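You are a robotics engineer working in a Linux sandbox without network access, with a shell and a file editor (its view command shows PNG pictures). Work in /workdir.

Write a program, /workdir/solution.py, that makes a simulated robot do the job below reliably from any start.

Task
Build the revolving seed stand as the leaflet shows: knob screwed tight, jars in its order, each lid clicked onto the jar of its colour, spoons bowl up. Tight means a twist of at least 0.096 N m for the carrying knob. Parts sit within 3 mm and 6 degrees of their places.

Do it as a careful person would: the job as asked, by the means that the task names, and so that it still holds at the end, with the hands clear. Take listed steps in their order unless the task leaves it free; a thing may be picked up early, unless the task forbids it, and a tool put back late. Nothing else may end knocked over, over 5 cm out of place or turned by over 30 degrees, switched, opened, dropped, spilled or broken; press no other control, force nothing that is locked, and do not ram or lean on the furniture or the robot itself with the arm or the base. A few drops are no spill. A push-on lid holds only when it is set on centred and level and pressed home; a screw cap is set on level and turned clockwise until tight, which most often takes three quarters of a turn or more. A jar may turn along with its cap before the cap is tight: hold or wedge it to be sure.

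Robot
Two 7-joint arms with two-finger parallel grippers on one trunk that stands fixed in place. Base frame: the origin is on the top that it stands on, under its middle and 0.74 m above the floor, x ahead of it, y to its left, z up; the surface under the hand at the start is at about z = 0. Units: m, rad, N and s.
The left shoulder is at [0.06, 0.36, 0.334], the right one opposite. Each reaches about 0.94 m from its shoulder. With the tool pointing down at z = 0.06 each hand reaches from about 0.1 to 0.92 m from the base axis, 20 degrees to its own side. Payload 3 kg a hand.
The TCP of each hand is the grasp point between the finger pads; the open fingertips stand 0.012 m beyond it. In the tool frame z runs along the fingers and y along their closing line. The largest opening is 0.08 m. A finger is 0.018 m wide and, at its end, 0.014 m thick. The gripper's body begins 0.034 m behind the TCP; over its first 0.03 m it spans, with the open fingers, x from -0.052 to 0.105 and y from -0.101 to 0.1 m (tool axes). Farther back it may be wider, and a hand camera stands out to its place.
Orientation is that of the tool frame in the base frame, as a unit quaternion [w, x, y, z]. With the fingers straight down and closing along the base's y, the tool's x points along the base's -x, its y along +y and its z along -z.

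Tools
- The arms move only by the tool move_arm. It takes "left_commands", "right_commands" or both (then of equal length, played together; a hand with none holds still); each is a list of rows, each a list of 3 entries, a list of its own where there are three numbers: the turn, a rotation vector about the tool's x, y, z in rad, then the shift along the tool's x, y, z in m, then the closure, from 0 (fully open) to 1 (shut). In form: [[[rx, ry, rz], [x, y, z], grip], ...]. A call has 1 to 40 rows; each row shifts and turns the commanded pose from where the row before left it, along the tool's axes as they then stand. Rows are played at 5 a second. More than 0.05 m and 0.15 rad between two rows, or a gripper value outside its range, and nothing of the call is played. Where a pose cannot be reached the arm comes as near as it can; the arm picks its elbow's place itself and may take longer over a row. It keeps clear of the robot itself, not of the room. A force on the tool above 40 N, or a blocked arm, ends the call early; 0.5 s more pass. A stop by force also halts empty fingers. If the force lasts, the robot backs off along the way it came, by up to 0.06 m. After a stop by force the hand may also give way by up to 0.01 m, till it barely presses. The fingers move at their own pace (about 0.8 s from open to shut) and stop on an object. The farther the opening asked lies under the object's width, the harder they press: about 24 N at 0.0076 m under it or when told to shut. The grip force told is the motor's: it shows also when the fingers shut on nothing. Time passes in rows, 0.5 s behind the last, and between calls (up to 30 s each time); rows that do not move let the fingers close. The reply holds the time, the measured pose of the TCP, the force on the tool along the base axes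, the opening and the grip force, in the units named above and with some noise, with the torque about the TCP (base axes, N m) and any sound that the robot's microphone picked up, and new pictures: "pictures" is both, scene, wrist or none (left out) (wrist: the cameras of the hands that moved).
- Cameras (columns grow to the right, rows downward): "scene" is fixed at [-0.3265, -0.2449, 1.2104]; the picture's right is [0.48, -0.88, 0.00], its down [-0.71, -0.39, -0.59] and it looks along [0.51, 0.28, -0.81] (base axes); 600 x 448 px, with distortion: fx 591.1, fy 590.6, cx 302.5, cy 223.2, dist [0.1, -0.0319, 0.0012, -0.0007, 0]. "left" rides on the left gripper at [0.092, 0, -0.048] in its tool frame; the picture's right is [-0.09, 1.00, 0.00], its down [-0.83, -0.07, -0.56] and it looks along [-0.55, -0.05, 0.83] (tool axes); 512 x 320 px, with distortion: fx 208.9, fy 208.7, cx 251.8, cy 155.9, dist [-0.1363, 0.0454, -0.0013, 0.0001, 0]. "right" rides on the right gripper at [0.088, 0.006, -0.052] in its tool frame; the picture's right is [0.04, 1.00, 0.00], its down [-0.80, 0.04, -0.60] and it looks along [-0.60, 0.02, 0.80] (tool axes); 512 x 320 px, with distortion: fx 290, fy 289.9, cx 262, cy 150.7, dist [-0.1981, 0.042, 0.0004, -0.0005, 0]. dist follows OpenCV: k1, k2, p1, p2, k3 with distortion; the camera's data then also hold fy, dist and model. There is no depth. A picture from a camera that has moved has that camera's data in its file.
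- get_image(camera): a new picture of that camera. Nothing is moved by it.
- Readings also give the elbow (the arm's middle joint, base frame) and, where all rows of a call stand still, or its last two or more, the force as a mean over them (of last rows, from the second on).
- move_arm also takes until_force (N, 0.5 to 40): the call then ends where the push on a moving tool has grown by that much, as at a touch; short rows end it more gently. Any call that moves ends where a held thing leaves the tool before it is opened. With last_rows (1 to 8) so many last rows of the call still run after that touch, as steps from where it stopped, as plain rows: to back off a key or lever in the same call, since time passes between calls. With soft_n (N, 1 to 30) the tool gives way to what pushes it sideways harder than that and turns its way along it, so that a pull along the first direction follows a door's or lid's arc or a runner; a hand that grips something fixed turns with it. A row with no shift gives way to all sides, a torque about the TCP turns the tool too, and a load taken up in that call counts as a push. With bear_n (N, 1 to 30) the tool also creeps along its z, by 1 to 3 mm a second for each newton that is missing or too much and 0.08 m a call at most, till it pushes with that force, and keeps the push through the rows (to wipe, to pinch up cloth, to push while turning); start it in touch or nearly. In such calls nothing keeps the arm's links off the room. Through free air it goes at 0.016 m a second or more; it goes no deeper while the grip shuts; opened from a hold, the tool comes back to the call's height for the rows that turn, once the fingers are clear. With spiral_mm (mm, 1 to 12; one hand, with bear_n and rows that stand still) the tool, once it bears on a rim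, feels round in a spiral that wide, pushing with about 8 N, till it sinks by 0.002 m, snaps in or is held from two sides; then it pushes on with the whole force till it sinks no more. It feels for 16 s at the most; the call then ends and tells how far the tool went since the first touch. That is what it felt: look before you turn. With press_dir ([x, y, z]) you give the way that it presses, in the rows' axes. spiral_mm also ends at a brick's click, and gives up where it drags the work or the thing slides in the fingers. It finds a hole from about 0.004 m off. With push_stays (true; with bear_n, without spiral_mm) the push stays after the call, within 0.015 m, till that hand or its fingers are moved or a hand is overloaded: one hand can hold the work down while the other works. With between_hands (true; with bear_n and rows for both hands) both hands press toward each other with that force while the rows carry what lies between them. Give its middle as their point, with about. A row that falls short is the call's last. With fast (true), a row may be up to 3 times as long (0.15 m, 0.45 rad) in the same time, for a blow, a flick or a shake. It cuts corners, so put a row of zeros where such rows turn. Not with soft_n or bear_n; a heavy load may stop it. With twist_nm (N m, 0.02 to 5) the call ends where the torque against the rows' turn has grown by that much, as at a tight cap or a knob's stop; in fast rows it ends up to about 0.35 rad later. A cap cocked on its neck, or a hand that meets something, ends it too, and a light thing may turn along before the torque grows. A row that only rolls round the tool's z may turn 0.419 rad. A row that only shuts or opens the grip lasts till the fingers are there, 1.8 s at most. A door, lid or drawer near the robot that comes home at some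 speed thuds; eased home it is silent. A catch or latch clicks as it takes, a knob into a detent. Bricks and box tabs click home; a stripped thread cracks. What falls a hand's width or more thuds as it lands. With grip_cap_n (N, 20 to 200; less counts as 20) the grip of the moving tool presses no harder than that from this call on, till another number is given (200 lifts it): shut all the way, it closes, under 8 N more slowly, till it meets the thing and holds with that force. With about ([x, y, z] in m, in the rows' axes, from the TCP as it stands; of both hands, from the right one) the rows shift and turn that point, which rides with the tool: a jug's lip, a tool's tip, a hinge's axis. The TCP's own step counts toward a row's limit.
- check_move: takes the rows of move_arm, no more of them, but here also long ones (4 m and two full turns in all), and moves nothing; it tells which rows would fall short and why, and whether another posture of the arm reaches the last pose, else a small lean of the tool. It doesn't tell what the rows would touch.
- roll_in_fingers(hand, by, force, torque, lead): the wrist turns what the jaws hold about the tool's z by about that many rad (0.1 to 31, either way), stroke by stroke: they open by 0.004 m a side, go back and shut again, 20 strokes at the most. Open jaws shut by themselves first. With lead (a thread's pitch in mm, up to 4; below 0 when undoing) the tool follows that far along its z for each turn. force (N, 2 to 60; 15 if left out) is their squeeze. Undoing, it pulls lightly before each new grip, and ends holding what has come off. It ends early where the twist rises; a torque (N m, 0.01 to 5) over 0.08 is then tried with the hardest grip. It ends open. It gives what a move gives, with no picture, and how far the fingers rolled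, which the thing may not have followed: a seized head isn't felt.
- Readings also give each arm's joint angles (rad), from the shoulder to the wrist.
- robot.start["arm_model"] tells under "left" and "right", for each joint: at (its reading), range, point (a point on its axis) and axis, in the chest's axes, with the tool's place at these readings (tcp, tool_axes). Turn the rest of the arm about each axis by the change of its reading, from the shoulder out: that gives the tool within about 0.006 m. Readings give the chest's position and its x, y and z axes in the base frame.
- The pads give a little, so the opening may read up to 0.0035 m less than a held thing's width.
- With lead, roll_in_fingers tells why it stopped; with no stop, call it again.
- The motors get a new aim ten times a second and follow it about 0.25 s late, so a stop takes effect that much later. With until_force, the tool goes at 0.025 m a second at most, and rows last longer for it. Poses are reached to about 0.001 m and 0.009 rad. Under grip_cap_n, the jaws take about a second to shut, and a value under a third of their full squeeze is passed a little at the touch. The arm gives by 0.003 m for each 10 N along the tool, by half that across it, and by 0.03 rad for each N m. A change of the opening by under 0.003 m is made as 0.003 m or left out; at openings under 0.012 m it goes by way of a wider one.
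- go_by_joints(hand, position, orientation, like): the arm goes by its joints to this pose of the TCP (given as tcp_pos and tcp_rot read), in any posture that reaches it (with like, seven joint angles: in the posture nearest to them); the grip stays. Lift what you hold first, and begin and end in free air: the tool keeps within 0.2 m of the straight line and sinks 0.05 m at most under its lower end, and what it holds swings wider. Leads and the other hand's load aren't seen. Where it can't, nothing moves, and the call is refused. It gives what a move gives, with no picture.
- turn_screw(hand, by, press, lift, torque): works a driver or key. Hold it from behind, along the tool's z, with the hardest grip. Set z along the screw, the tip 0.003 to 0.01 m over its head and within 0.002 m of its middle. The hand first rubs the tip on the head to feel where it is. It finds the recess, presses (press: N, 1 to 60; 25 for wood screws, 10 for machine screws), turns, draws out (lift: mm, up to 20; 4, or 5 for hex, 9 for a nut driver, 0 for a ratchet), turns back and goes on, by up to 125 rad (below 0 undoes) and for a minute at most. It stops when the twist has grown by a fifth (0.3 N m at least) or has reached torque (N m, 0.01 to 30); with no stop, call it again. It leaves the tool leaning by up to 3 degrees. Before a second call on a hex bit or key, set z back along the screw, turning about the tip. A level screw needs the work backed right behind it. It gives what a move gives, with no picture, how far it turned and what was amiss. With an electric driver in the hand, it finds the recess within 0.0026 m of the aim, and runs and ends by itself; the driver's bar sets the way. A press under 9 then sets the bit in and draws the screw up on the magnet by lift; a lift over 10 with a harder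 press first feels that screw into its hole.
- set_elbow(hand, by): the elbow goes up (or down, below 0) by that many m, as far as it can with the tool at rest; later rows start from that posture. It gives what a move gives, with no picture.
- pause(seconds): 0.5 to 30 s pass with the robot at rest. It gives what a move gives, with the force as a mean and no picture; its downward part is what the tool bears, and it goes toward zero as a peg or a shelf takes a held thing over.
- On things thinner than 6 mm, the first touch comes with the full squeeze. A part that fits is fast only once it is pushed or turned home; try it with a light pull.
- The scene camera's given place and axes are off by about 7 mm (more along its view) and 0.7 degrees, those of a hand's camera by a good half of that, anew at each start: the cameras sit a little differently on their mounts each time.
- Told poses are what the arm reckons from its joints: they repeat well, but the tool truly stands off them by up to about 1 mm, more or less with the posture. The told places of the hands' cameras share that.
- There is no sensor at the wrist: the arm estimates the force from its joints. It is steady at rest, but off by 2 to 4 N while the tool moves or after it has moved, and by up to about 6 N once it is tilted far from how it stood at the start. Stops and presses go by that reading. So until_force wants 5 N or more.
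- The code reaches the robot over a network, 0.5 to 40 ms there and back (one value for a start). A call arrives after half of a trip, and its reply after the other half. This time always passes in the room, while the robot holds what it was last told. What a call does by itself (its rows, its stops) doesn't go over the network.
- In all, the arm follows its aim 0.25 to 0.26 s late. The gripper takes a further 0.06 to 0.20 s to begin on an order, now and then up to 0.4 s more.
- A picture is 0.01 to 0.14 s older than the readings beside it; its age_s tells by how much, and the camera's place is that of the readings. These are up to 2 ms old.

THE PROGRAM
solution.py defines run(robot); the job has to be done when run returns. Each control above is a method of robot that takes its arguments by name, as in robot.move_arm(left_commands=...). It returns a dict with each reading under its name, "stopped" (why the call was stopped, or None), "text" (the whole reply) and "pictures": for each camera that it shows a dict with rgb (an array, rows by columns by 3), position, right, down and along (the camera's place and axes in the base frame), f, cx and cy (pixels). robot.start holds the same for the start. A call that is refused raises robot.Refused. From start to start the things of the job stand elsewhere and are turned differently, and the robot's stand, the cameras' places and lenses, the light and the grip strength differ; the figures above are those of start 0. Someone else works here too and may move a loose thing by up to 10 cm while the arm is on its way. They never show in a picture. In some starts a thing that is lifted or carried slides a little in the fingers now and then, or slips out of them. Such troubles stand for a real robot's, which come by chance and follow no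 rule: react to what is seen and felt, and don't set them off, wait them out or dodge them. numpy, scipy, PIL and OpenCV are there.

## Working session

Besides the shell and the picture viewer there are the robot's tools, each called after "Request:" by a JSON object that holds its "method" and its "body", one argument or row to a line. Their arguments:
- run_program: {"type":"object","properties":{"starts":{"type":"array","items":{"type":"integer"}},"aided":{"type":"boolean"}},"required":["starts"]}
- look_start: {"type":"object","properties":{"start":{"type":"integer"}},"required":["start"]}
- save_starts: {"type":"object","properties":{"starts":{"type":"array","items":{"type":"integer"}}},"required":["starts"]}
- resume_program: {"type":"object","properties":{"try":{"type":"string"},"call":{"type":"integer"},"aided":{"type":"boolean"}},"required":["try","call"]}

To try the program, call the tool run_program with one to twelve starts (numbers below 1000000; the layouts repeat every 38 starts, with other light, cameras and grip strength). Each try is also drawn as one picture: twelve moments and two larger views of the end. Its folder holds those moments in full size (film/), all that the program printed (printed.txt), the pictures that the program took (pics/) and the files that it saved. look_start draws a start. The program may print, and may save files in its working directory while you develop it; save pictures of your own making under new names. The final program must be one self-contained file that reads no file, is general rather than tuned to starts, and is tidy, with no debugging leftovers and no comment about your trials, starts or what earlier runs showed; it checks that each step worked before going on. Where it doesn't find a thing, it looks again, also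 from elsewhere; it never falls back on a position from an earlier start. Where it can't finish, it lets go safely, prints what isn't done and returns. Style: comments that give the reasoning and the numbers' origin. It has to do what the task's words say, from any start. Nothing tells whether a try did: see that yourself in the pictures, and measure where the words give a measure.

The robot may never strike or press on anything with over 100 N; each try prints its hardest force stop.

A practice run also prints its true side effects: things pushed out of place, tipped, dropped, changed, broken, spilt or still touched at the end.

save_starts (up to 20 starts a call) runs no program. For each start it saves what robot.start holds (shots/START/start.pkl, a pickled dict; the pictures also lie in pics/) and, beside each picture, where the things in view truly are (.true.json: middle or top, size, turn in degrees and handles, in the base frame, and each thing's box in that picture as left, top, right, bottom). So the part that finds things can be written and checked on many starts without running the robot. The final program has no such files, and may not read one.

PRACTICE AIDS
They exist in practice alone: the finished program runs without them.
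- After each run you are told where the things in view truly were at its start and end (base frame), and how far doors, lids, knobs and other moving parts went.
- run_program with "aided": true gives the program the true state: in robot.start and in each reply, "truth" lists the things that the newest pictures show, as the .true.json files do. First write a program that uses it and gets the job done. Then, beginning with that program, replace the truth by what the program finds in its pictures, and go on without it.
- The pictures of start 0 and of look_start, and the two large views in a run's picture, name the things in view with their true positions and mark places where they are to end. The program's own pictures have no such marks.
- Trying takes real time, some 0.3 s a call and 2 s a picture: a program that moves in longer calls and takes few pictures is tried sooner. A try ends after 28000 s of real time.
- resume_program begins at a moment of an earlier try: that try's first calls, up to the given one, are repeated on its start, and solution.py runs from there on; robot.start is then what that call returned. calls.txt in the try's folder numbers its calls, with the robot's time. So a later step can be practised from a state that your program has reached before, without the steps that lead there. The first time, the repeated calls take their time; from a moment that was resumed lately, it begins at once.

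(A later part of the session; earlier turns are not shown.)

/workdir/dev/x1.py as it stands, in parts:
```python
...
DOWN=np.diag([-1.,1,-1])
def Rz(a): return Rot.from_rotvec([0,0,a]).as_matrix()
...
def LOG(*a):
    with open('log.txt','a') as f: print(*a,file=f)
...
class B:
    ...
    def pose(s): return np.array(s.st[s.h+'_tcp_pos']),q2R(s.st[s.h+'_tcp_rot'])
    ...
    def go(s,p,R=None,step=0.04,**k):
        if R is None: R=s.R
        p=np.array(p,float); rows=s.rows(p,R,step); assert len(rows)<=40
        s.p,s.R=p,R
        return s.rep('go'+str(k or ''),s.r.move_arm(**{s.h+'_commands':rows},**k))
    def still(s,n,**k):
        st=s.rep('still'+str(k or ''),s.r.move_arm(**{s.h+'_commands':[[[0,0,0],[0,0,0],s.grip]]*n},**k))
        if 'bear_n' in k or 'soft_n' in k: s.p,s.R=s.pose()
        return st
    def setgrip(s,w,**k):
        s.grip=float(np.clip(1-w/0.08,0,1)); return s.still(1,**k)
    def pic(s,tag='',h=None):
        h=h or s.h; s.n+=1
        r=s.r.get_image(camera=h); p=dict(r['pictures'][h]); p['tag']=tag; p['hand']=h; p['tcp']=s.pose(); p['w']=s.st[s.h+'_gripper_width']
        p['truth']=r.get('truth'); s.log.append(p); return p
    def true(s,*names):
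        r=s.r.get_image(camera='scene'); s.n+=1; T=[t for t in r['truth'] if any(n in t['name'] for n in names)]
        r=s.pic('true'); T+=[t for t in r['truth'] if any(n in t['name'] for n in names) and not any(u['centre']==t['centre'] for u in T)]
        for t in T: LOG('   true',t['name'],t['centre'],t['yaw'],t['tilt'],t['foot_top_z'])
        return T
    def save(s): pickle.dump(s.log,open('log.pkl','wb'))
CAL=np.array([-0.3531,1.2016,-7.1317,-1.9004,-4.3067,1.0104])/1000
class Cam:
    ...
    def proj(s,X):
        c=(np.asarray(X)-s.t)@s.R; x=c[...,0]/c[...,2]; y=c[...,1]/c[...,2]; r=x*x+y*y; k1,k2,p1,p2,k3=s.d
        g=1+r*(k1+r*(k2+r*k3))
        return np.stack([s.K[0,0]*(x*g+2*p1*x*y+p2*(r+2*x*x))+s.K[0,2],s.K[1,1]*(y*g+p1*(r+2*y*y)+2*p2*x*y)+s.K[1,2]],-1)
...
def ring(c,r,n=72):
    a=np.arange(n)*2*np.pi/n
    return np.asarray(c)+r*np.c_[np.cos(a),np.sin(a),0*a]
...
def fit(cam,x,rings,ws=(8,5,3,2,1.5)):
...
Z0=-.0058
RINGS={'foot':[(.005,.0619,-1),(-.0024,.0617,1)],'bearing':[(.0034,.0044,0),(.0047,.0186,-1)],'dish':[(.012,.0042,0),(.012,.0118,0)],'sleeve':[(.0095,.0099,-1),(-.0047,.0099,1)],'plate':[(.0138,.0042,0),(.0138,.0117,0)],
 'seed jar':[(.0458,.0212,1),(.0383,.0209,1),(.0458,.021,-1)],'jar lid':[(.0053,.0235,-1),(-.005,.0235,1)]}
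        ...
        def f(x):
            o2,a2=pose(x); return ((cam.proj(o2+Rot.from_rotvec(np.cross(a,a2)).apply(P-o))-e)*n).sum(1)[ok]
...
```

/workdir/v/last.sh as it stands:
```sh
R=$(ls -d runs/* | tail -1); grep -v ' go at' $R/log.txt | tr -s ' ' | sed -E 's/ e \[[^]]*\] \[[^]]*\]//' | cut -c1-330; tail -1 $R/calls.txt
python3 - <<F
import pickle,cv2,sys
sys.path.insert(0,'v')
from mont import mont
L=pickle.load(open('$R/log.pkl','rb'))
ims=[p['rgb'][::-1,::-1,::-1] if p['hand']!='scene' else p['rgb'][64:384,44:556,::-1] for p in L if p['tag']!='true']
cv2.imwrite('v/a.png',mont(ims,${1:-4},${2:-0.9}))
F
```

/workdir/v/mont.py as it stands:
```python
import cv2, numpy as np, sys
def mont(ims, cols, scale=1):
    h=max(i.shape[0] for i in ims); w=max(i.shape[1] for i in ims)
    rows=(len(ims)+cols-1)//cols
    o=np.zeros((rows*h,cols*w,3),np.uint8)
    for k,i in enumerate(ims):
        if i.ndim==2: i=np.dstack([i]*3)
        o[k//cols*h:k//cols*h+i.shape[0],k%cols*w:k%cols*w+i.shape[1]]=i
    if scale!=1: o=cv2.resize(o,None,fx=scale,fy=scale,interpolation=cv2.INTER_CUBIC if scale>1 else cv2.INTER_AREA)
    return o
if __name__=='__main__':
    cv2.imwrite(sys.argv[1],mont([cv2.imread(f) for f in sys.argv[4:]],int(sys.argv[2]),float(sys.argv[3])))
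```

```bash
cd /workdir && bash v/last.sh 4 0.75 | grep -v -E '^(left_|right|chest|clock)'
```

```text
3 go{'until_force': 7} at [425.9 44.9 132.6] t 281.3 F [-0.3, 2.2, 1.1] [-0.3, 0.03, 0.02] w 0.0289 34.8 stopped in row 12 (left hand): the force on the tool changed by as much as was asked; the commanded pose now lies on the row's line, as far along as the tool go
 true iron stand foot [0.424, 0.044, 0.04] -125.0 0 [-0.005, 0.086]
 true carrying knob [0.423, 0.044, 0.113] -137.0 0 [0.084, 0.143]
 true carrying knob [0.423, 0.044, 0.114] -137.0 0 [0.084, 0.143]
7 go{'bear_n': 5, 'twist_nm': 0.15} at [427. 43.8 130.2] t 282.9 F [2.2, -3.7, 4.5] [0.02, -0.12, -0.01] w 0.0289 35.2 
 true iron stand foot [0.424, 0.044, 0.04] -125.0 0 [-0.005, 0.086]
 true carrying knob [0.424, 0.044, 0.111] -177.0 0 [0.082, 0.14]
10 go{'bear_n': 5, 'twist_nm': 0.15} at [426.8 42.4 130.3] t 284.5 F [3.4, -5.7, 3.9] [0.1, 0.07, -0.02] w 0.0289 35.2 
 true iron stand foot [0.424, 0.044, 0.04] -125.0 0 [-0.005, 0.086]
 true carrying knob [0.424, 0.044, 0.111] 143.0 0 [0.082, 0.14]
13 go{'bear_n': 5, 'twist_nm': 0.15} at [424.6 42.3 130.1] t 286.5 F [-1.2, -6.8, 5.8] [0.21, -0.13, 0.07] w 0.0289 34.9 
 true iron stand foot [0.422, 0.045, 0.04] -127.0 0 [-0.005, 0.086]
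 true carrying knob [0.422, 0.045, 0.111] 102.0 0 [0.082, 0.14]
fingers rolled: 18.5
strokes: 7
17 roll at [423. 48.6 126.5] t 350.1 F [-1.1, -1.5, 1.0] [0.08, -0.11, -0.03] w 0.0451 0.1 fingers rolled: 18.5 | strokes: 7
 true iron stand foot [0.422, 0.049, 0.04] -131.0 0 [-0.005, 0.086]
 true jar plate [0.422, 0.049, 0.065] 137.0 0 [0.055, 0.076]
 true carrying knob [0.422, 0.049, 0.107] 123.0 0 [0.078, 0.136]
fingers rolled: 16.581
strokes: 6
21 roll at [422.6 48.5 123. ] t 413.1 F [-2.4, 0.3, 0.3] [-0.08, -0.21, -0.01] w 0.0448 0.0 fingers rolled: 16.581 | strokes: 6
 true iron stand foot [0.422, 0.049, 0.04] -131.0 0 [-0.005, 0.086]
 true jar plate [0.422, 0.049, 0.065] 129.0 0 [0.055, 0.075]
 true carrying knob [0.422, 0.049, 0.104] -106.0 0 [0.075, 0.133]
fingers rolled: 0.646
strokes: 2
stopped: the twist at the wrist rose to the torque asked for
25 roll at [422.7 48.8 122.7] t 436.8 F [-0.6, 0.1, 1.1] [-0.06, -0.07, 0.01] w 0.0451 0.1 fingers rolled: 0.646 | strokes: 2 | stopped: the twist at the wrist rose to the torque asked for
 true iron stand foot [0.422, 0.049, 0.04] -131.0 0 [-0.005, 0.086]
 true jar plate [0.422, 0.049, 0.065] 121.0 0 [0.055, 0.075]
 true carrying knob [0.422, 0.049, 0.104] -151.0 0 [0.075, 0.133]
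238 436.9 s get_image
```

View /workdir/v/a.png

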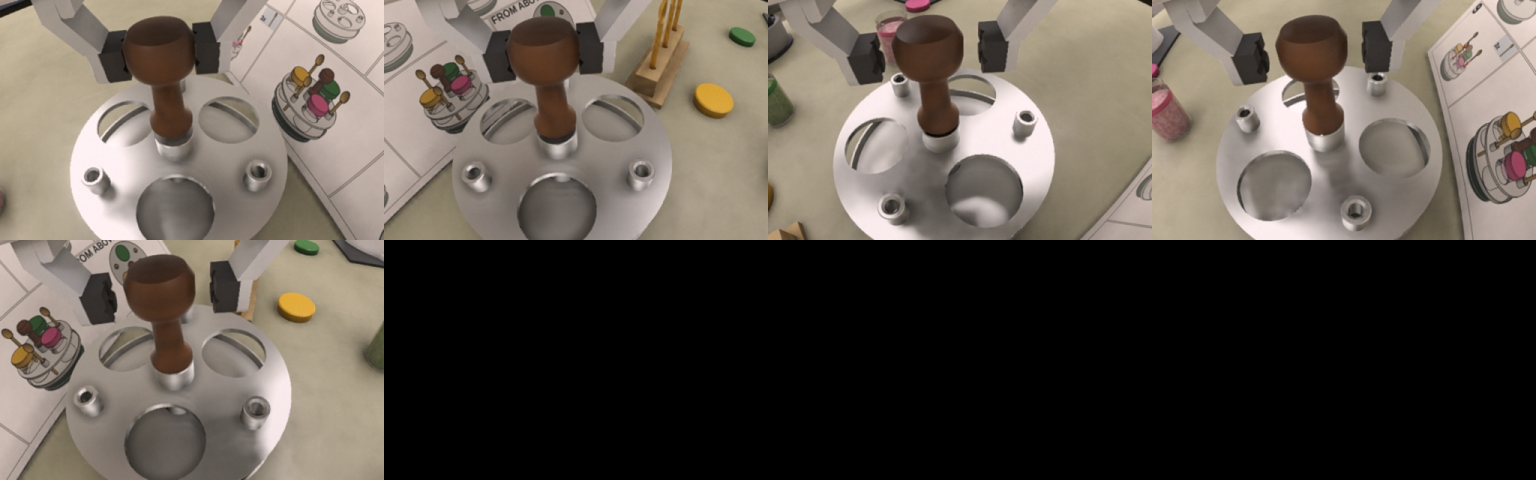

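```bash
cd /workdir && cat dev/x1.py > solution.py && cat >> solution.py <<'F'
def run(robot):
  b=B(robot)
  try:
    LOG(b.R, b.st['left_joint angles'])
    b.setgrip(0); b.go(b.p,b.R@Rz(-.2)); b.true('knob','foot'); b.go(b.p,b.R@Rz(-1.0)); b.true('knob','foot')
    for i in range(20):
        b.go(b.p,b.R@Rz(.1)); b.still(3)
        T=robot.get_image(camera='left')['truth']; LOG([(t['name'],t['yaw']) for t in T if t['name'][-4:] in('knob','foot','late')])
    b.setgrip(.05); b.still(3); b.true('knob','foot'); b.pic()
  finally: b.save()
F
```

```text
(no output)
```

Request:
{"method": "resume_program", "body": {
  "try": "017_start15",
  "call": 238,
  "aided": true
}}

```text
start 15: the program ran to its end; ended at 481 s after 72 calls; force stops 0; side effects: none; picture: runs/018_start15/film.png
truly, at the start (base frame, m): iron stand foot middle [0.424, 0.045, 0.04], turned -124.0 degrees; thrust bearing middle [0.251, 0.024, 0.0], turned 23.0 degrees; turning dish middle [0.362, 0.294, 0.004], turned -107.0 degrees; spacer sleeve middle [0.295, 0.024, 0.002], turned -169.0 degrees; jar plate middle [0.544, 0.406, 0.005], turned 166.0 degrees; green seed jar middle [0.208, -0.033, 0.026], turned 116.0 degrees; yellow seed jar middle [0.12, -0.092, 0.026], turned -107.0 degrees; pink seed jar middle [0.248, 0.139, 0.026], turned 109.0 degrees; seed spoon middle [0.379, -0.101, 0.054], turned -100.0 degrees; seed spoon middle [0.371, -0.15, 0.054], turned -100.0 degrees; seed spoon middle [0.362, -0.199, 0.054], turned -100.0 degrees; carrying knob middle [0.474, 0.166, 0.009], turned -109.0 degrees; green jar lid middle [0.237, -0.291, 0.001], turned 54.0 degrees; yellow jar lid middle [0.3, -0.103, 0.001], turned -45.0 degrees; pink jar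 lid middle [0.145, 0.264, 0.001], turned -43.0 degrees; steel canister lid middle [0.506, -0.496, 0.095], turned -160.0 degrees
truly, at the end (base frame, m): iron stand foot middle [0.422, 0.05, 0.04], turned -153.0 degrees; turning dish middle [0.422, 0.049, 0.031], turned -164.0 degrees; jar plate middle [0.422, 0.049, 0.065], turned 100.0 degrees; green seed jar middle [0.208, -0.033, 0.026], turned 116.0 degrees; yellow seed jar middle [0.12, -0.092, 0.026], turned -107.0 degrees; pink seed jar middle [0.248, 0.139, 0.026], turned 109.0 degrees; seed spoon middle [0.379, -0.101, 0.054], turned -100.0 degrees; seed spoon middle [0.371, -0.15, 0.054], turned -100.0 degrees; seed spoon middle [0.362, -0.199, 0.054], turned -100.0 degrees; carrying knob middle [0.422, 0.05, 0.104], turned 180.0 degrees; green jar lid middle [0.237, -0.291, 0.001], turned 54.0 degrees; yellow jar lid middle [0.3, -0.103, 0.001], turned -45.0 degrees; pink jar lid middle [0.145, 0.264, 0.001], turned -43.0 degrees; leaflet middle [0.61, -0.024, 0.127], turned -105.0 degrees; spoon block middle [0.369, -0.149, 0.011], turned -100.0 degrees; steel canister lid middle [0.506, -0.496, 0.095], turned -160.0 degrees
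```

```bash
cd /workdir && sed -E 's/ at \[[^]]*\] e \[[^]]*\]//' runs/018*/log.txt | tr -s ' ' | cut -c1-170
```

```text
[[-0.19 0.98 0.01]
 [ 0.98 0.19 0.01]
 [ 0.01 0.01 -1. ]] [0.187, 0.206, 0.497, 2.471, -0.232, 0.499, -0.494]
1 still [-0. 0. -1.5] t 438.3 F [-0.4, 0.1, 0.9] [-0.07, -0.05, 0.02] w 0.0285 34.9 
2 go [1.5 2.8 4. ] t 439.2 F [1.6, -0.3, -2.1] [-0.06, 0.14, 0.02] w 0.0285 35.4 
 true iron stand foot [0.422, 0.049, 0.04] -131.0 0 [-0.005, 0.086]
 true carrying knob [0.422, 0.049, 0.104] -140.0 0 [0.075, 0.133]
5 go [1. 2.3 4.8] t 441.4 F [-1.8, -0.5, 0.3] [-0.01, -0.23, -0.03] w 0.0285 35.0 
 true iron stand foot [0.422, 0.049, 0.04] -131.0 0 [-0.005, 0.086]
 true carrying knob [0.422, 0.049, 0.104] -83.0 0 [0.075, 0.133]
8 go [1.7 3.8 1.6] t 442.1 F [-0.3, -1.6, 1.2] [-0.11, -0.12, 0.11] w 0.0285 34.7 
9 still [1.4 1.8 1.6] t 443.2 F [-0.2, -1.2, 1.2] [-0.13, -0.14, 0.12] w 0.0285 34.5 
[('iron stand foot', -131.0), ('jar plate', 121.0), ('carrying knob', -88.0)]
10 go [3.8 0.8 2.9] t 444.0 F [-1.2, -2.7, 0.6] [0.15, -0.28, 0.08] w 0.0285 35.2 
11 still [3.8 0.8 0.9] t 445.1 F [-1.4, -2.9, 0.4] [0.14, -0.27, 0.09] w 0.0285 35.3 
[('iron stand foot', -131.0), ('jar plate', 121.0), ('carrying knob', -94.0)]
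12 go [4.1 0.1 1. ] t 445.8 F [0.0, 0.5, -0.5] [-0.09, -0.09, -0.08] w 0.0285 34.9 
13 still [ 4.1 0.1 -1. ] t 446.9 F [0.0, 0.2, -0.6] [-0.09, -0.08, -0.06] w 0.0285 35.3 
[('iron stand foot', -131.0), ('jar plate', 121.0), ('carrying knob', -100.0)]
14 go [2.9 1.8 0.4] t 447.7 F [-3.6, 0.5, 0.9] [-0.13, -0.41, -0.06] w 0.0285 35.6 
15 still [3.5 3.7 0.4] t 448.8 F [-3.1, -0.1, 0.1] [-0.14, -0.41, -0.06] w 0.0285 34.7 
[('iron stand foot', -131.0), ('jar plate', 121.0), ('carrying knob', -106.0)]
16 go [3.8 2.9 3.5] t 449.5 F [-0.9, -1.7, -1.3] [0.09, -0.27, -0.01] w 0.0285 34.6 
17 still [3.8 2.9 1.6] t 450.6 F [-1.5, -2.2, -1.4] [0.08, -0.27, 0.01] w 0.0285 34.6 
[('iron stand foot', -131.0), ('jar plate', 121.0), ('carrying knob', -112.0)]
18 go [ 5.1 -0.5 1.6] t 451.4 F [-1.0, -0.5, 0.8] [-0.14, -0.18, -0.09] w 0.0285 34.9 
19 still [ 5.1 -0.5 1.6] t 452.5 F [-1.2, 0.4, 0.2] [-0.18, -0.24, -0.09] w 0.0285 35.0 
[('iron stand foot', -131.0), ('jar plate', 121.0), ('carrying knob', -118.0)]
20 go [3.1 3.9 4.5] t 453.2 F [-0.1, -0.1, 0.4] [-0.24, -0.03, -0.06] w 0.0285 34.8 
21 still [3.1 3.9 2.7] t 454.4 F [-0.4, -0.3, 0.3] [-0.2, -0.01, -0.05] w 0.0285 34.8 
[('iron stand foot', -131.0), ('jar plate', 121.0), ('carrying knob', -124.0)]
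22 go [2.3 1.4 1.1] t 455.1 F [0.0, -2.1, 0.5] [0.2, -0.02, -0.06] w 0.0285 35.2 
23 still [2.3 1.4 1.1] t 456.2 F [-0.2, -2.3, 0.4] [0.2, -0.03, -0.07] w 0.0285 35.0 
[('iron stand foot', -131.0), ('jar plate', 121.0), ('carrying knob', -129.0)]
24 go [5. 1.4 4.1] t 457.0 F [-1.3, -0.2, 0.7] [-0.05, -0.1, 0.08] w 0.0285 35.3 
25 still [5. 1.4 2.4] t 458.1 F [-1.4, -0.1, 0.7] [-0.07, -0.1, 0.1] w 0.0285 34.6 
[('iron stand foot', -131.0), ('jar plate', 121.0), ('carrying knob', -135.0)]
26 go [ 2.1 0. -3.3] t 458.8 F [-0.9, 0.0, 0.5] [-0.11, -0.18, 0.01] w 0.0285 35.0 
27 still [ 4.9 0.6 -3.3] t 459.9 F [-0.9, -0.2, 0.4] [-0.11, -0.17, 0.0] w 0.0285 35.1 
[('iron stand foot', -131.0), ('jar plate', 121.0), ('carrying knob', -141.0)]
28 go [ 3.5 -1.8 -0. ] t 460.7 F [-0.9, -0.7, 0.4] [-0.16, -0.07, 0.14] w 0.0285 34.8 
29 still [ 3.5 -1.8 1.6] t 461.8 F [-0.8, -0.4, 0.3] [-0.17, -0.09, 0.1] w 0.0285 34.6 
[('iron stand foot', -131.0), ('jar plate', 121.0), ('carrying knob', -147.0)]
30 go [ 3.1 -2.5 -4.4] t 462.5 F [-1.9, -1.6, 1.1] [0.05, -0.29, 0.13] w 0.0285 34.7 
31 still [ 3.1 -2.5 -4.4] t 463.6 F [-2.0, -1.7, 1.0] [0.06, -0.31, 0.07] w 0.0285 34.5 
[('iron stand foot', -131.0), ('jar plate', 122.0), ('carrying knob', -152.0)]
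32 go [ 2.5 -0.4 -0.8] t 464.4 F [-1.4, -0.6, 0.5] [0.0, -0.23, 0.22] w 0.0285 35.4 
33 still [ 2.5 -0.4 0.6] t 465.5 F [-0.7, -0.9, 0.2] [-0.02, -0.2, 0.13] w 0.0285 35.4 
[('iron stand foot', -131.0), ('jar plate', 122.0), ('carrying knob', -158.0)]
34 go [ 4.9 -0.9 -10.2] t 466.2 F [-0.3, -2.6, 0.8] [0.11, 0.04, 0.33] w 0.0289 34.8 
35 still [ 4.9 -0.9 -10.2] t 467.3 F [-0.1, -2.9, 0.2] [0.1, 0.04, 0.38] w 0.0289 35.5 
[('iron stand foot', -134.0), ('jar plate', 118.0), ('carrying knob', -162.0)]
36 go [ 7.1 -4.6 -7. ] t 468.1 F [-3.4, -0.4, 1.5] [-0.06, 0.16, 0.35] w 0.0289 35.5 
37 still [ 7.1 -4.6 -7. ] t 469.2 F [-2.9, -0.3, 1.7] [-0.07, 0.22, 0.35] w 0.0289 34.8 
[('iron stand foot', -140.0), ('jar plate', 113.0), ('carrying knob', -167.0)]
38 go [ 2.6 -0.6 -7.6] t 469.9 F [-0.8, -1.0, 1.8] [-0.04, 0.25, 0.3] w 0.0289 35.2 
39 still [ 1.4 0.9 -7.6] t 471.1 F [-0.8, -1.2, 1.5] [-0.03, 0.21, 0.26] w 0.0289 35.2 
[('iron stand foot', -145.0), ('jar plate', 108.0), ('carrying knob', -172.0)]
40 go [ 4.9 -1.5 -6.4] t 471.8 F [-1.8, -0.3, 0.4] [0.0, -0.09, 0.33] w 0.0289 34.8 
41 still [ 4.9 -1.5 -6.4] t 472.9 F [-1.1, 0.2, 0.2] [0.0, -0.09, 0.3] w 0.0289 35.0 
[('iron stand foot', -149.0), ('jar plate', 103.0), ('carrying knob', -177.0)]
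42 go [ 4.3 -2.1 -8.7] t 473.6 F [-0.5, -0.6, 0.4] [-0.01, -0.07, 0.31] w 0.0289 34.2 
43 still [ 4.3 -2.1 -8.7] t 474.8 F [-0.8, -0.6, 0.3] [0.0, -0.07, 0.29] w 0.0289 35.5 
[('iron stand foot', -152.0), ('jar plate', 101.0), ('carrying knob', -180.0)]
44 go [ 2.6 -0.8 -11.5] t 475.5 F [-3.7, 0.0, 1.0] [-0.12, -0.22, 0.3] w 0.0285 34.8 
45 still [ 2.6 -0.8 -11.5] t 476.6 F [-4.2, 0.4, 0.8] [-0.13, -0.21, 0.24] w 0.0285 34.9 
[('iron stand foot', -153.0), ('jar plate', 100.0), ('carrying knob', 180.0)]
46 go [ 1.1 -3.8 -10.3] t 477.3 F [-2.0, -0.7, 0.2] [-0.05, -0.31, 0.38] w 0.0285 35.1 
47 still [ 1.1 -3.8 -10.3] t 478.4 F [-1.5, -0.6, 0.2] [-0.03, -0.3, 0.28] w 0.0285 35.1 
[('iron stand foot', -153.0), ('jar plate', 100.0), ('carrying knob', 180.0)]
48 still [ 1. -3.8 3.1] t 479.6 F [-2.2, -0.3, 1.5] [-0.14, -0.32, 0.07] w 0.0496 0.1 
49 still [ 1. -3.8 3.1] t 480.7 F [-2.1, -0.2, 1.7] [-0.15, -0.31, 0.05] w 0.0496 0.1 
 true iron stand foot [0.422, 0.05, 0.04] -153.0 0 [-0.005, 0.086]
 true carrying knob [0.422, 0.05, 0.104] 180.0 0 [0.075, 0.133]
```

```bash
cd /workdir && cat dev/x1.py > solution.py && cat >> solution.py <<'F'
def run(robot):
  b=B(robot)
  try:
    b.go([b.p[0],b.p[1],.17],step=.01); b.go([.44,.049,.17],DOWN); c=Cam(b.pic('plate'),CAL)
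    PL=[(Z0+.0635,.0219,0,.043,k*2.0944) for k in range(3)]+[(Z0+.0765,.006,-1,.056,k*2.0944+np.pi) for k in range(3)]
    g=np.hypot(*np.gradient(cv2.GaussianBlur(c.rgb.astype(np.float32).mean(2),(0,0),2)))
    def sc(a):
        uv=np.concatenate([c.proj(ring([.4235+.043*np.cos(a+k*2.0944),.0495+.043*np.sin(a+k*2.0944),Z0+.0635],.0219)) for k in range(3)]).astype(np.float32)
        return cv2.remap(g,uv[None,:,0],uv[None,:,1],1).sum()
    a=max(np.arange(0,2.09,.02),key=sc); S=fit(c,[.4235,.0495,a],PL,(4,3,2,1.5))
    A=min([S[2]+k*2.0944 for k in range(-3,3)],key=lambda a:abs(a+.7)); H=S[:2]+.043*np.array([np.cos(A),np.sin(A)]); RH=Rz(A)@DOWN; LOG('hole',H,A)
    R=Rz(-1.2)@DOWN; b.setgrip(.06); b.go([.208,-.033,.17],R); b.go([.208,-.033,.085],step=.02); x=fit(Cam(b.pic('jar'),CAL),[.209,-.034],RINGS['seed jar'])
    b.go([x[0],x[1],.08]); b.go([x[0],x[1],Z0+.056],step=.004,until_force=7); b.setgrip(0); g=b.pose()[0]; b.pic('held'); b.go([x[0],x[1],.2],step=.02); f=H-RH[:2,0]*((x-g[:2])@R[:2,0])
    b.go([f[0],f[1],.2],RH); b.go([f[0],f[1],Z0+.125],step=.01,until_force=7); b.pic('over'); e=b.pose()[0]-b.p; b.go(b.p-e*[.5,.5,0])
    b.go([b.p[0],b.p[1],Z0+.08],step=.002,until_force=7); b.pic('in'); b.true('green seed','plate'); b.setgrip(.05); b.go([b.p[0],b.p[1],.17],step=.01); b.true('green seed','plate')
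    R=Rz(-1.3)@DOWN; b.setgrip(.066); b.go([.237,-.291,.17],R); b.go([.237,-.291,.05],step=.02); x=fit(Cam(b.pic('lid'),CAL),[.238,-.292],RINGS['jar lid'])
    b.go([x[0],x[1],.035]); b.go([x[0],x[1],Z0+.015],step=.003,until_force=7); b.setgrip(0); g=b.pose()[0]; b.pic('held'); b.go([x[0],x[1],.17],step=.02); f=H-RH[:2,0]*((x-g[:2])@R[:2,0])
    b.go([f[0],f[1],.17],RH); b.go([f[0],f[1],Z0+.112],step=.01,until_force=7); b.pic('over'); e=b.pose()[0]-b.p; b.go(b.p-e*[.5,.5,0]); b.true('green')
    b.go([b.p[0],b.p[1],Z0+.09],step=.001,until_force=6); b.true('green')
    for i in range(9):
        st=b.go(b.p-[0,0,.0015]); 
        if st['left_contact_force'][2]>27: break
    b.true('green'); b.go(b.pose()[0]); b.setgrip(.056); b.go([b.p[0],b.p[1],.17],step=.01); b.true('green'); b.pic('lid on')
    b.go([.44,.049,.17],Rz(A-1.5)@DOWN); b.pic('lid on')
    R=Rz(np.radians(-100))@DOWN; b.setgrip(.03); b.go([.38,-.101,.17],DOWN); b.go([.38,-.101,.13],DOWN); b.pic('spoon'); b.go([.38,-.101,.13],R); b.pic('spoon'); b.true('spoon'); b.still(1)
  finally: b.save()
F
```

```text
(no output)
```

Request:
{"method": "resume_program", "body": {
  "try": "018_start15",
  "call": 307,
  "aided": true
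}}

```text
start 15: the program ran to its end; ended at 572 s after 70 calls; force stops 2, the hardest at 49 N; side effects: wj muk jar green is still touched; picture: runs/019_start15/film.png
truly, at the start (base frame, m): iron stand foot middle [0.424, 0.045, 0.04], turned -124.0 degrees; thrust bearing middle [0.251, 0.024, 0.0], turned 23.0 degrees; turning dish middle [0.362, 0.294, 0.004], turned -107.0 degrees; spacer sleeve middle [0.295, 0.024, 0.002], turned -169.0 degrees; jar plate middle [0.544, 0.406, 0.005], turned 166.0 degrees; green seed jar middle [0.208, -0.033, 0.026], turned 116.0 degrees; yellow seed jar middle [0.12, -0.092, 0.026], turned -107.0 degrees; pink seed jar middle [0.248, 0.139, 0.026], turned 109.0 degrees; seed spoon middle [0.379, -0.101, 0.054], turned -100.0 degrees; seed spoon middle [0.371, -0.15, 0.054], turned -100.0 degrees; seed spoon middle [0.362, -0.199, 0.054], turned -100.0 degrees; carrying knob middle [0.474, 0.166, 0.009], turned -109.0 degrees; green jar lid middle [0.237, -0.291, 0.001], turned 54.0 degrees; yellow jar lid middle [0.3, -0.103, 0.001], turned -45.0 degrees; pink jar lid middle [0.145, 0.264, 0.001], turned -43.0 degrees; steel canister lid middle [0.506, -0.496, 0.095], turned -160.0 degrees
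truly, at the end (base frame, m): iron stand foot middle [0.423, 0.052, 0.04], turned -150.0 degrees; turning dish middle [0.423, 0.052, 0.03], turned -161.0 degrees; jar plate middle [0.423, 0.051, 0.064], turned 102.0 degrees; green seed jar middle [0.384, -0.11, 0.136], turned 128.0 degrees; yellow seed jar middle [0.12, -0.092, 0.026], turned -107.0 degrees; pink seed jar middle [0.248, 0.139, 0.026], turned 109.0 degrees; seed spoon middle [0.38, -0.101, 0.054], turned -102.0 degrees; seed spoon middle [0.369, -0.149, 0.054], turned -100.0 degrees; seed spoon middle [0.362, -0.199, 0.054], turned -100.0 degrees; carrying knob middle [0.423, 0.052, 0.104], turned -178.0 degrees; green jar lid middle [0.237, -0.291, 0.001], turned 54.0 degrees; yellow jar lid middle [0.3, -0.103, 0.001], turned -45.0 degrees; pink jar lid middle [0.145, 0.264, 0.001], turned -43.0 degrees; spoon block middle [0.369, -0.149, 0.011], turned -100.0 degrees; leaflet middle [0.61, -0.024, 0.127], turned -105.0 degrees; steel canister lid middle [0.506, -0.496, 0.095], turned -160.0 degrees
```

```bash
cd /workdir && bash v/last.sh 4 0.75 >/dev/null; sed -E 's/ e \[[^]]*\] \[[^]]*\]//' runs/019*/log.txt | tr -s ' ' | cut -c1-170 | tail -62; tail -1 runs/019*/calls.txt
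```

```text
 fit [ 422.91 48.71 1213.5 ] 224 0.27
hole [0.45 0.02] -0.8808953513784696
4 still at [439.3 48.9 170.1] t 486.9 F [-0.7, 1.4, 0.6] [-0.26, -0.2, -0.09] w 0.0596 0.1 
5 go at [206.6 -32.8 169.9] t 489.3 F [-1.9, -0.7, 0.8] [0.11, -0.13, -0.02] w 0.0596 0.0 
6 go at [206.9 -32.4 84.2] t 490.8 F [-0.6, -0.1, 1.7] [-0.15, -0.17, 0.02] w 0.0596 0.1 
 fit [208.17 -33.18] 101 0.25
8 go at [206.7 -32.3 79.4] t 491.5 F [-1.2, -0.3, 0.7] [-0.15, -0.25, 0.01] w 0.0596 0.1 
9 go{'until_force': 7} at [207.9 -32.7 49.9] t 493.6 F [-1.1, -1.9, 0.7] [0.09, -0.23, 0.1] w 0.0596 0.0 
10 still at [207.9 -32.6 49.9] t 494.6 F [-1.4, -1.8, 1.0] [0.06, -0.23, 0.09] w 0.0411 34.9 
12 go at [206.8 -32.9 199.5] t 496.7 F [-1.1, 1.4, 0.0] [-0.2, -0.22, 0.05] w 0.0411 34.6 
13 go at [448.3 15.2 200.5] t 499.4 F [-0.5, -0.1, -0.6] [-0.11, -0.07, -0.03] w 0.0411 34.7 
14 go{'until_force': 7} at [449.5 16.1 118.7] t 503.9 F [1.0, 0.4, 0.9] [-0.17, 0.13, 0.14] w 0.0407 34.6 
16 go at [449.4 16.1 118.8] t 504.6 F [1.0, 0.5, 1.0] [-0.17, 0.12, 0.14] w 0.0407 34.8 
17 go{'until_force': 7} at [449.8 16.2 79.7] t 509.6 F [-1.9, 0.2, 0.5] [-0.17, -0.35, -0.01] w 0.0407 34.6 stopped in row 22 (left hand): the force on the tool changed b
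 true jar plate [0.422, 0.049, 0.065] 100.0 0 [0.055, 0.075]
 true green seed jar [0.449, 0.016, 0.056] 138.0 1 [0.024, 0.087]
21 still at [449.8 16.1 80. ] t 510.6 F [-2.1, 0.3, 0.8] [-0.13, -0.32, -0.09] w 0.0507 0.0 
22 go at [449.4 15.8 170.1] t 513.1 F [-2.2, 0.8, 0.5] [-0.2, -0.36, -0.13] w 0.0507 0.1 
 true jar plate [0.422, 0.049, 0.065] 100.0 0 [0.055, 0.075]
 true green seed jar [0.45, 0.015, 0.055] 138.0 2 [0.023, 0.087]
25 still at [449.5 15.7 170.1] t 514.3 F [-2.3, 0.8, 0.5] [-0.19, -0.36, -0.11] w 0.0655 0.0 
26 go at [ 236.5 -291.4 168.8] t 516.8 F [0.4, -0.1, -0.6] [0.01, 0.05, -0.1] w 0.0655 0.2 
27 go at [ 236.5 -290.1 119.4] t 517.9 F [-1.8, -0.1, 0.4] [-0.15, -0.23, 0.06] w 0.0655 0.1 left hand out of reach, approached as far as the arm can: row 3 (row 3: the a
 fit [ 237.14 -291.09] 72 0.39
29 go at [ 236.6 -290.1 119.6] t 518.6 F [-1.8, -0.2, 0.4] [-0.14, -0.25, 0.06] w 0.0655 0.2 left hand out of reach, approached as far as the arm can: row 1 (row 1: the a
30 go{'until_force': 7} at [ 236.5 -290.6 118.1] t 519.6 F [-1.0, 0.9, 0.6] [-0.26, -0.19, 0.1] w 0.0655 0.1 left hand out of reach, approached as far as the arm can: row
31 still at [ 236.5 -290.6 118. ] t 520.9 F [-1.2, 0.8, 0.6] [-0.25, -0.2, 0.1] w 0.0 27.2 
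33 go at [ 236.9 -291.3 169.9] t 522.0 F [0.0, -0.4, -1.7] [-0.07, -0.26, -0.11] w 0.0 27.2 
34 go at [450.1 16.4 170.5] t 524.8 F [-0.8, -3.2, -0.5] [0.19, -0.25, -0.11] w 0.0 27.3 
35 go{'until_force': 7} at [449.4 15.8 106.1] t 527.8 F [-1.4, -0.1, 1.9] [-0.04, -0.28, 0.01] w 0.0 26.9 
37 go at [449.5 16. 106.2] t 528.5 F [-1.5, 0.0, 1.8] [-0.04, -0.29, 0.0] w 0.0 27.2 
 true green seed jar [0.45, 0.015, 0.055] 138.0 2 [0.023, 0.087]
 true green jar lid [0.237, -0.291, 0.001] 54.0 0 [-0.005, 0.007]
40 go{'until_force': 6} at [450.2 15.9 83.5] t 533.7 F [-1.8, -1.8, 1.9] [0.11, -0.31, 0.04] w 0.0 27.9 
 true green seed jar [0.45, 0.015, 0.055] 138.0 2 [0.023, 0.087]
 true green jar lid [0.237, -0.291, 0.001] 54.0 0 [-0.005, 0.007]
43 go at [450.1 16. 82.4] t 534.5 F [-1.0, -2.1, 2.8] [0.2, -0.16, 0.05] w 0.0 26.5 
44 go at [450.2 15.8 82.1] t 535.2 F [-1.2, -1.6, 6.3] [0.21, -0.09, 0.04] w 0.0 27.3 
45 go at [450.3 15.7 82. ] t 535.9 F [-2.3, -0.6, 9.3] [0.24, -0.05, 0.07] w 0.0 27.7 
46 go at [450.4 15.7 81.9] t 536.6 F [-3.4, 0.5, 12.1] [0.27, -0.02, 0.06] w 0.0 27.1 
47 go at [450.8 15.9 81.9] t 537.3 F [-5.0, 1.7, 17.0] [0.31, 0.05, 0.09] w 0.0 26.8 
48 go at [450.9 15.9 81.8] t 538.0 F [-5.9, 2.6, 19.8] [0.34, 0.09, 0.1] w 0.0 26.9 
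49 go at [450.8 15.7 81.8] t 538.8 F [-5.3, 4.1, 24.9] [0.38, 0.08, 0.07] w 0.0 28.3 
50 go at [450.9 15.8 81.7] t 539.5 F [-6.9, 2.1, 26.5] [0.35, 0.11, 0.12] w 0.0 27.2 
51 go at [451. 15.8 81.7] t 540.2 F [-5.3, 2.5, 28.6] [0.39, 0.12, 0.1] w 0.0 27.0 
 true green seed jar [0.45, 0.015, 0.054] 138.0 3 [0.022, 0.086]
 true green jar lid [0.237, -0.291, 0.001] 54.0 0 [-0.005, 0.007]
54 go at [450.8 15.9 82. ] t 541.0 F [-1.7, -0.3, 5.0] [0.2, -0.08, 0.02] w 0.0 26.9 
55 still at [450.1 16.2 82.4] t 547.1 F [-4.6, 2.3, 0.7] [0.01, -0.33, -0.02] w 0.0052 0.0 
56 go at [450.7 15.6 169.2] t 549.4 F [-1.5, -1.1, 1.5] [0.14, -0.21, -0.13] w 0.0052 0.1 
 true green seed jar [0.451, 0.014, 0.142] 139.0 2 [0.11, 0.173]
 true green jar lid [0.237, -0.291, 0.001] 54.0 0 [-0.005, 0.007]
60 go at [441.5 47.3 170.1] t 553.0 F [3.4, -4.8, -1.0] [-0.21, -0.43, 0.03] w 0.0056 0.1 
62 still at [441.6 48.3 169.8] t 558.5 F [4.4, -3.8, -0.1] [-0.23, -0.34, 0.05] w 0.0048 0.0 
63 go at [ 379.9 -101.7 168.8] t 562.6 F [-0.6, -0.1, -0.6] [-0.12, -0.07, -0.03] w 0.0052 0.1 
64 go at [ 383.1 -106.4 162.6] t 563.7 F [-0.4, -1.2, 4.2] [0.0, -0.01, -0.03] w 0.0007 0.0 stopped in row 2 (left hand): the force on the tool passed its limit at 46 N (
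66 go at [ 383.9 -108.8 162.8] t 566.1 F [-2.3, 0.0, 7.6] [-0.05, -0.26, 0.04] w 0.0007 0.1 stopped in row 10 (left hand): the force on the tool passed its limit at 49 N 
 true seed spoon [0.381, -0.101, 0.053] -102.0 4 [0.002, 0.105]
 true seed spoon [0.369, -0.149, 0.054] -100.0 0 [0.003, 0.105]
 true seed spoon [0.362, -0.199, 0.054] -100.0 2 [0.003, 0.105]
 true spoon block [0.369, -0.149, 0.011] -100.0 0 [-0.005, 0.027]
70 still at [ 383.5 -109.6 162.8] t 572.5 F [-2.1, -0.4, 4.9] [-0.07, -0.27, 0.05] w 0.0011 0.0 
377 572.5 s move_arm
```

View /workdir/v/a.png

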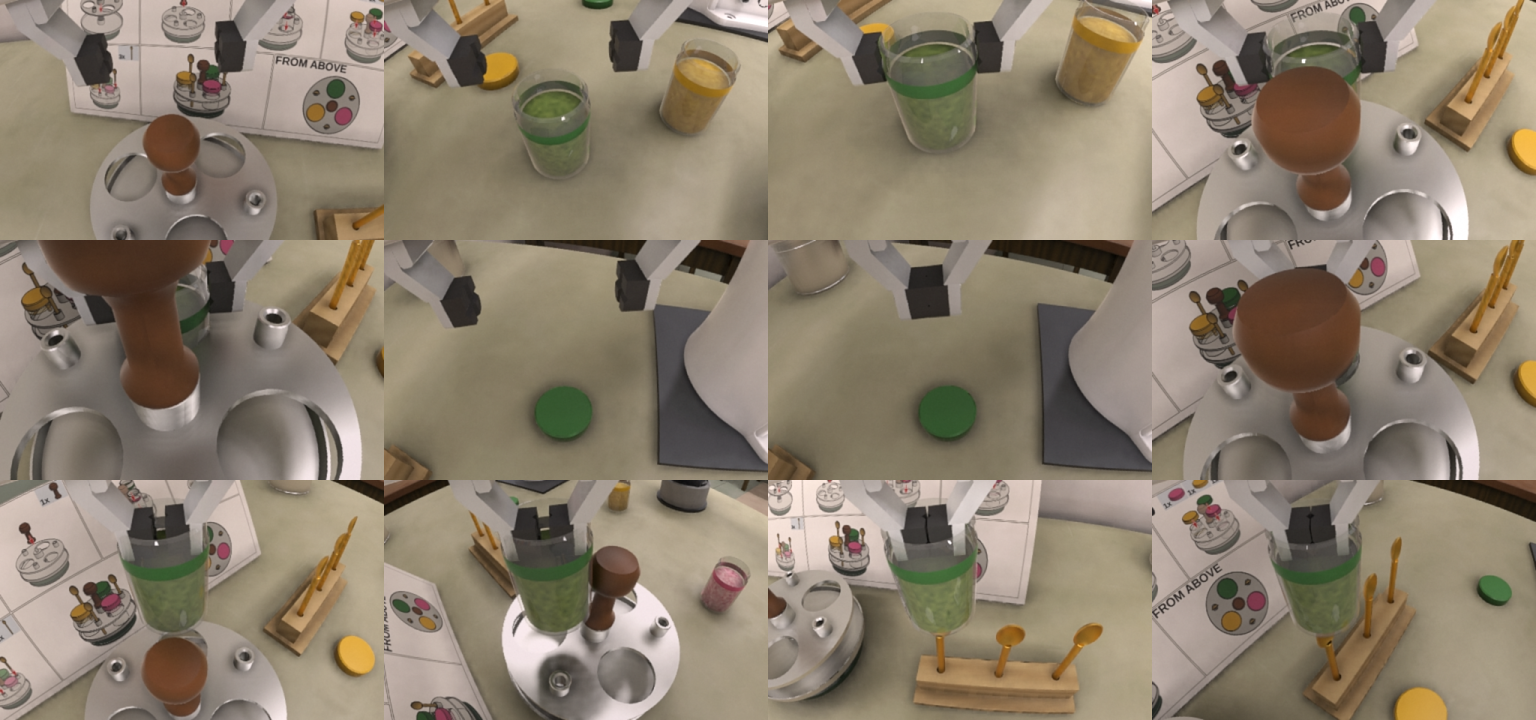

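```bash
cd /workdir; grep -E '^27 ' runs/019*/log.txt | cut -c150-500; cat dev/x1.py > solution.py && cat >> solution.py <<'F'
def run(robot):
  b=B(robot)
  try:
    A=-0.8809; H=np.array([.42291,.04871])+.043*np.array([np.cos(A),np.sin(A)]); RH=Rz(A)@DOWN
    for p,y in (([.237,-.291,.01],-1.3),([.12,-.092,.05],-1.3),([.12,-.092,.05],0.2),([.12,-.092,.05],-2.9),([.145,.264,.01],-.8),([.248,.139,.05],-.8),([.2,.45,.012],.5)):
        R=Rz(y)@DOWN; LOG(p,y,robot.check_move(left_commands=[[Rot.from_matrix(b.R.T@R).as_rotvec().tolist(),(b.R.T@(np.array([p[0],p[1],.17])-b.p)).tolist(),0],[[0,0,0],[0,0,.17-p[2]],0]])['text'])
    R=Rz(-1.3)@DOWN; b.setgrip(.066); b.go([.3,-.103,.17],R); R=Rz(-.2)@DOWN; b.go([.3,-.103,.17],R);  b.go([.3,-.103,.05],step=.02); x=fit(Cam(b.pic('lid'),CAL),[.301,-.104],RINGS['jar lid'])
    b.go([x[0],x[1],.035]); b.go([x[0],x[1],Z0+.015],step=.003,until_force=7); b.setgrip(0); g=b.pose()[0]; b.pic('held'); b.go([x[0],x[1],.17],step=.02); f=H-RH[:2,0]*((x-g[:2])@R[:2,0])
    assert b.st['left_gripper_width']>.04
    b.go([f[0],f[1],.17],RH); b.go([f[0],f[1],Z0+.112],step=.01,until_force=7); b.pic('over'); e=b.pose()[0]-b.p; b.go(b.p-e*[.5,.5,0]); b.true('green s','yellow j')
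    b.go([b.p[0],b.p[1],Z0+.09],step=.001,until_force=6); b.true('green s','yellow j')
    for i in range(12):
        st=b.go(b.p-[0,0,.0015]); 
        if st['left_contact_force'][2]>27: break
    b.true('green s','yellow j'); b.go(b.pose()[0]); b.setgrip(.056); b.go([b.p[0],b.p[1],.17],step=.01); b.true('green s','yellow j'); b.pic('lid on')
    b.go([.44,.049,.17],Rz(A-1.5)@DOWN); b.pic('lid on')
    R=Rz(np.radians(-100))@DOWN; b.setgrip(.03); b.go([.38,-.101,.17],DOWN); b.go([.38,-.101,.13],DOWN); b.pic('spoon'); b.go([.38,-.101,.13],R); b.pic('spoon'); b.true('spoon'); b.still(1)
  finally: b.save()
F
```

```text
ach, approached as far as the arm can: row 3 (row 3: the arm would meet the robot's body; short by 0.01 m and 0.0 rad)
```

Request:
{"method": "resume_program", "body": {
  "try": "019_start15",
  "call": 332,
  "aided": true
}}

```text
start 15: the program ran to its end; ended at 563 s after 56 calls; force stops 0; side effects: none; picture: runs/020_start15/film.png
truly, at the start (base frame, m): iron stand foot middle [0.424, 0.045, 0.04], turned -124.0 degrees; thrust bearing middle [0.251, 0.024, 0.0], turned 23.0 degrees; turning dish middle [0.362, 0.294, 0.004], turned -107.0 degrees; spacer sleeve middle [0.295, 0.024, 0.002], turned -169.0 degrees; jar plate middle [0.544, 0.406, 0.005], turned 166.0 degrees; green seed jar middle [0.208, -0.033, 0.026], turned 116.0 degrees; yellow seed jar middle [0.12, -0.092, 0.026], turned -107.0 degrees; pink seed jar middle [0.248, 0.139, 0.026], turned 109.0 degrees; seed spoon middle [0.379, -0.101, 0.054], turned -100.0 degrees; seed spoon middle [0.371, -0.15, 0.054], turned -100.0 degrees; seed spoon middle [0.362, -0.199, 0.054], turned -100.0 degrees; carrying knob middle [0.474, 0.166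, 0.009], turned -109.0 degrees; green jar lid middle [0.237, -0.291, 0.001], turned 54.0 degrees; yellow jar lid middle [0.3, -0.103, 0.001], turned -45.0 degrees; pink jar lid middle [0.145, 0.264, 0.001], turned -43.0 degrees; steel canister lid middle [0.506, -0.496, 0.095], turned -160.0 degrees
truly, at the end (base frame, m): iron stand foot middle [0.422, 0.049, 0.04], turned -153.0 degrees; turning dish middle [0.422, 0.05, 0.03], turned -163.0 degrees; jar plate middle [0.422, 0.049, 0.065], turned 100.0 degrees; green seed jar middle [0.45, 0.016, 0.055], turned 138.0 degrees; yellow seed jar middle [0.12, -0.092, 0.026], turned -107.0 degrees; pink seed jar middle [0.248, 0.139, 0.026], turned 109.0 degrees; seed spoon middle [0.379, -0.101, 0.054], turned -100.0 degrees; seed spoon middle [0.371, -0.15, 0.054], turned -100.0 degrees; seed spoon middle [0.362, -0.199, 0.054], turned -100.0 degrees; carrying knob middle [0.422, 0.049, 0.104], turned 180.0 degrees; green jar lid middle [0.237, -0.291, 0.001], turned 54.0 degrees; yellow jar lid middle [0.451, 0.015, 0.084], turned -84.0 degrees; pink jar lid middle [0.145, 0.264, 0.001], turned -43.0 degrees; spoon block middle [0.369, -0.149, 0.011], turned -100.0 degrees; leaflet middle [0.61, -0.024, 0.127], turned -105.0 degrees; steel canister lid middle [0.506, -0.496, 0.095], turned -160.0 degrees
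```

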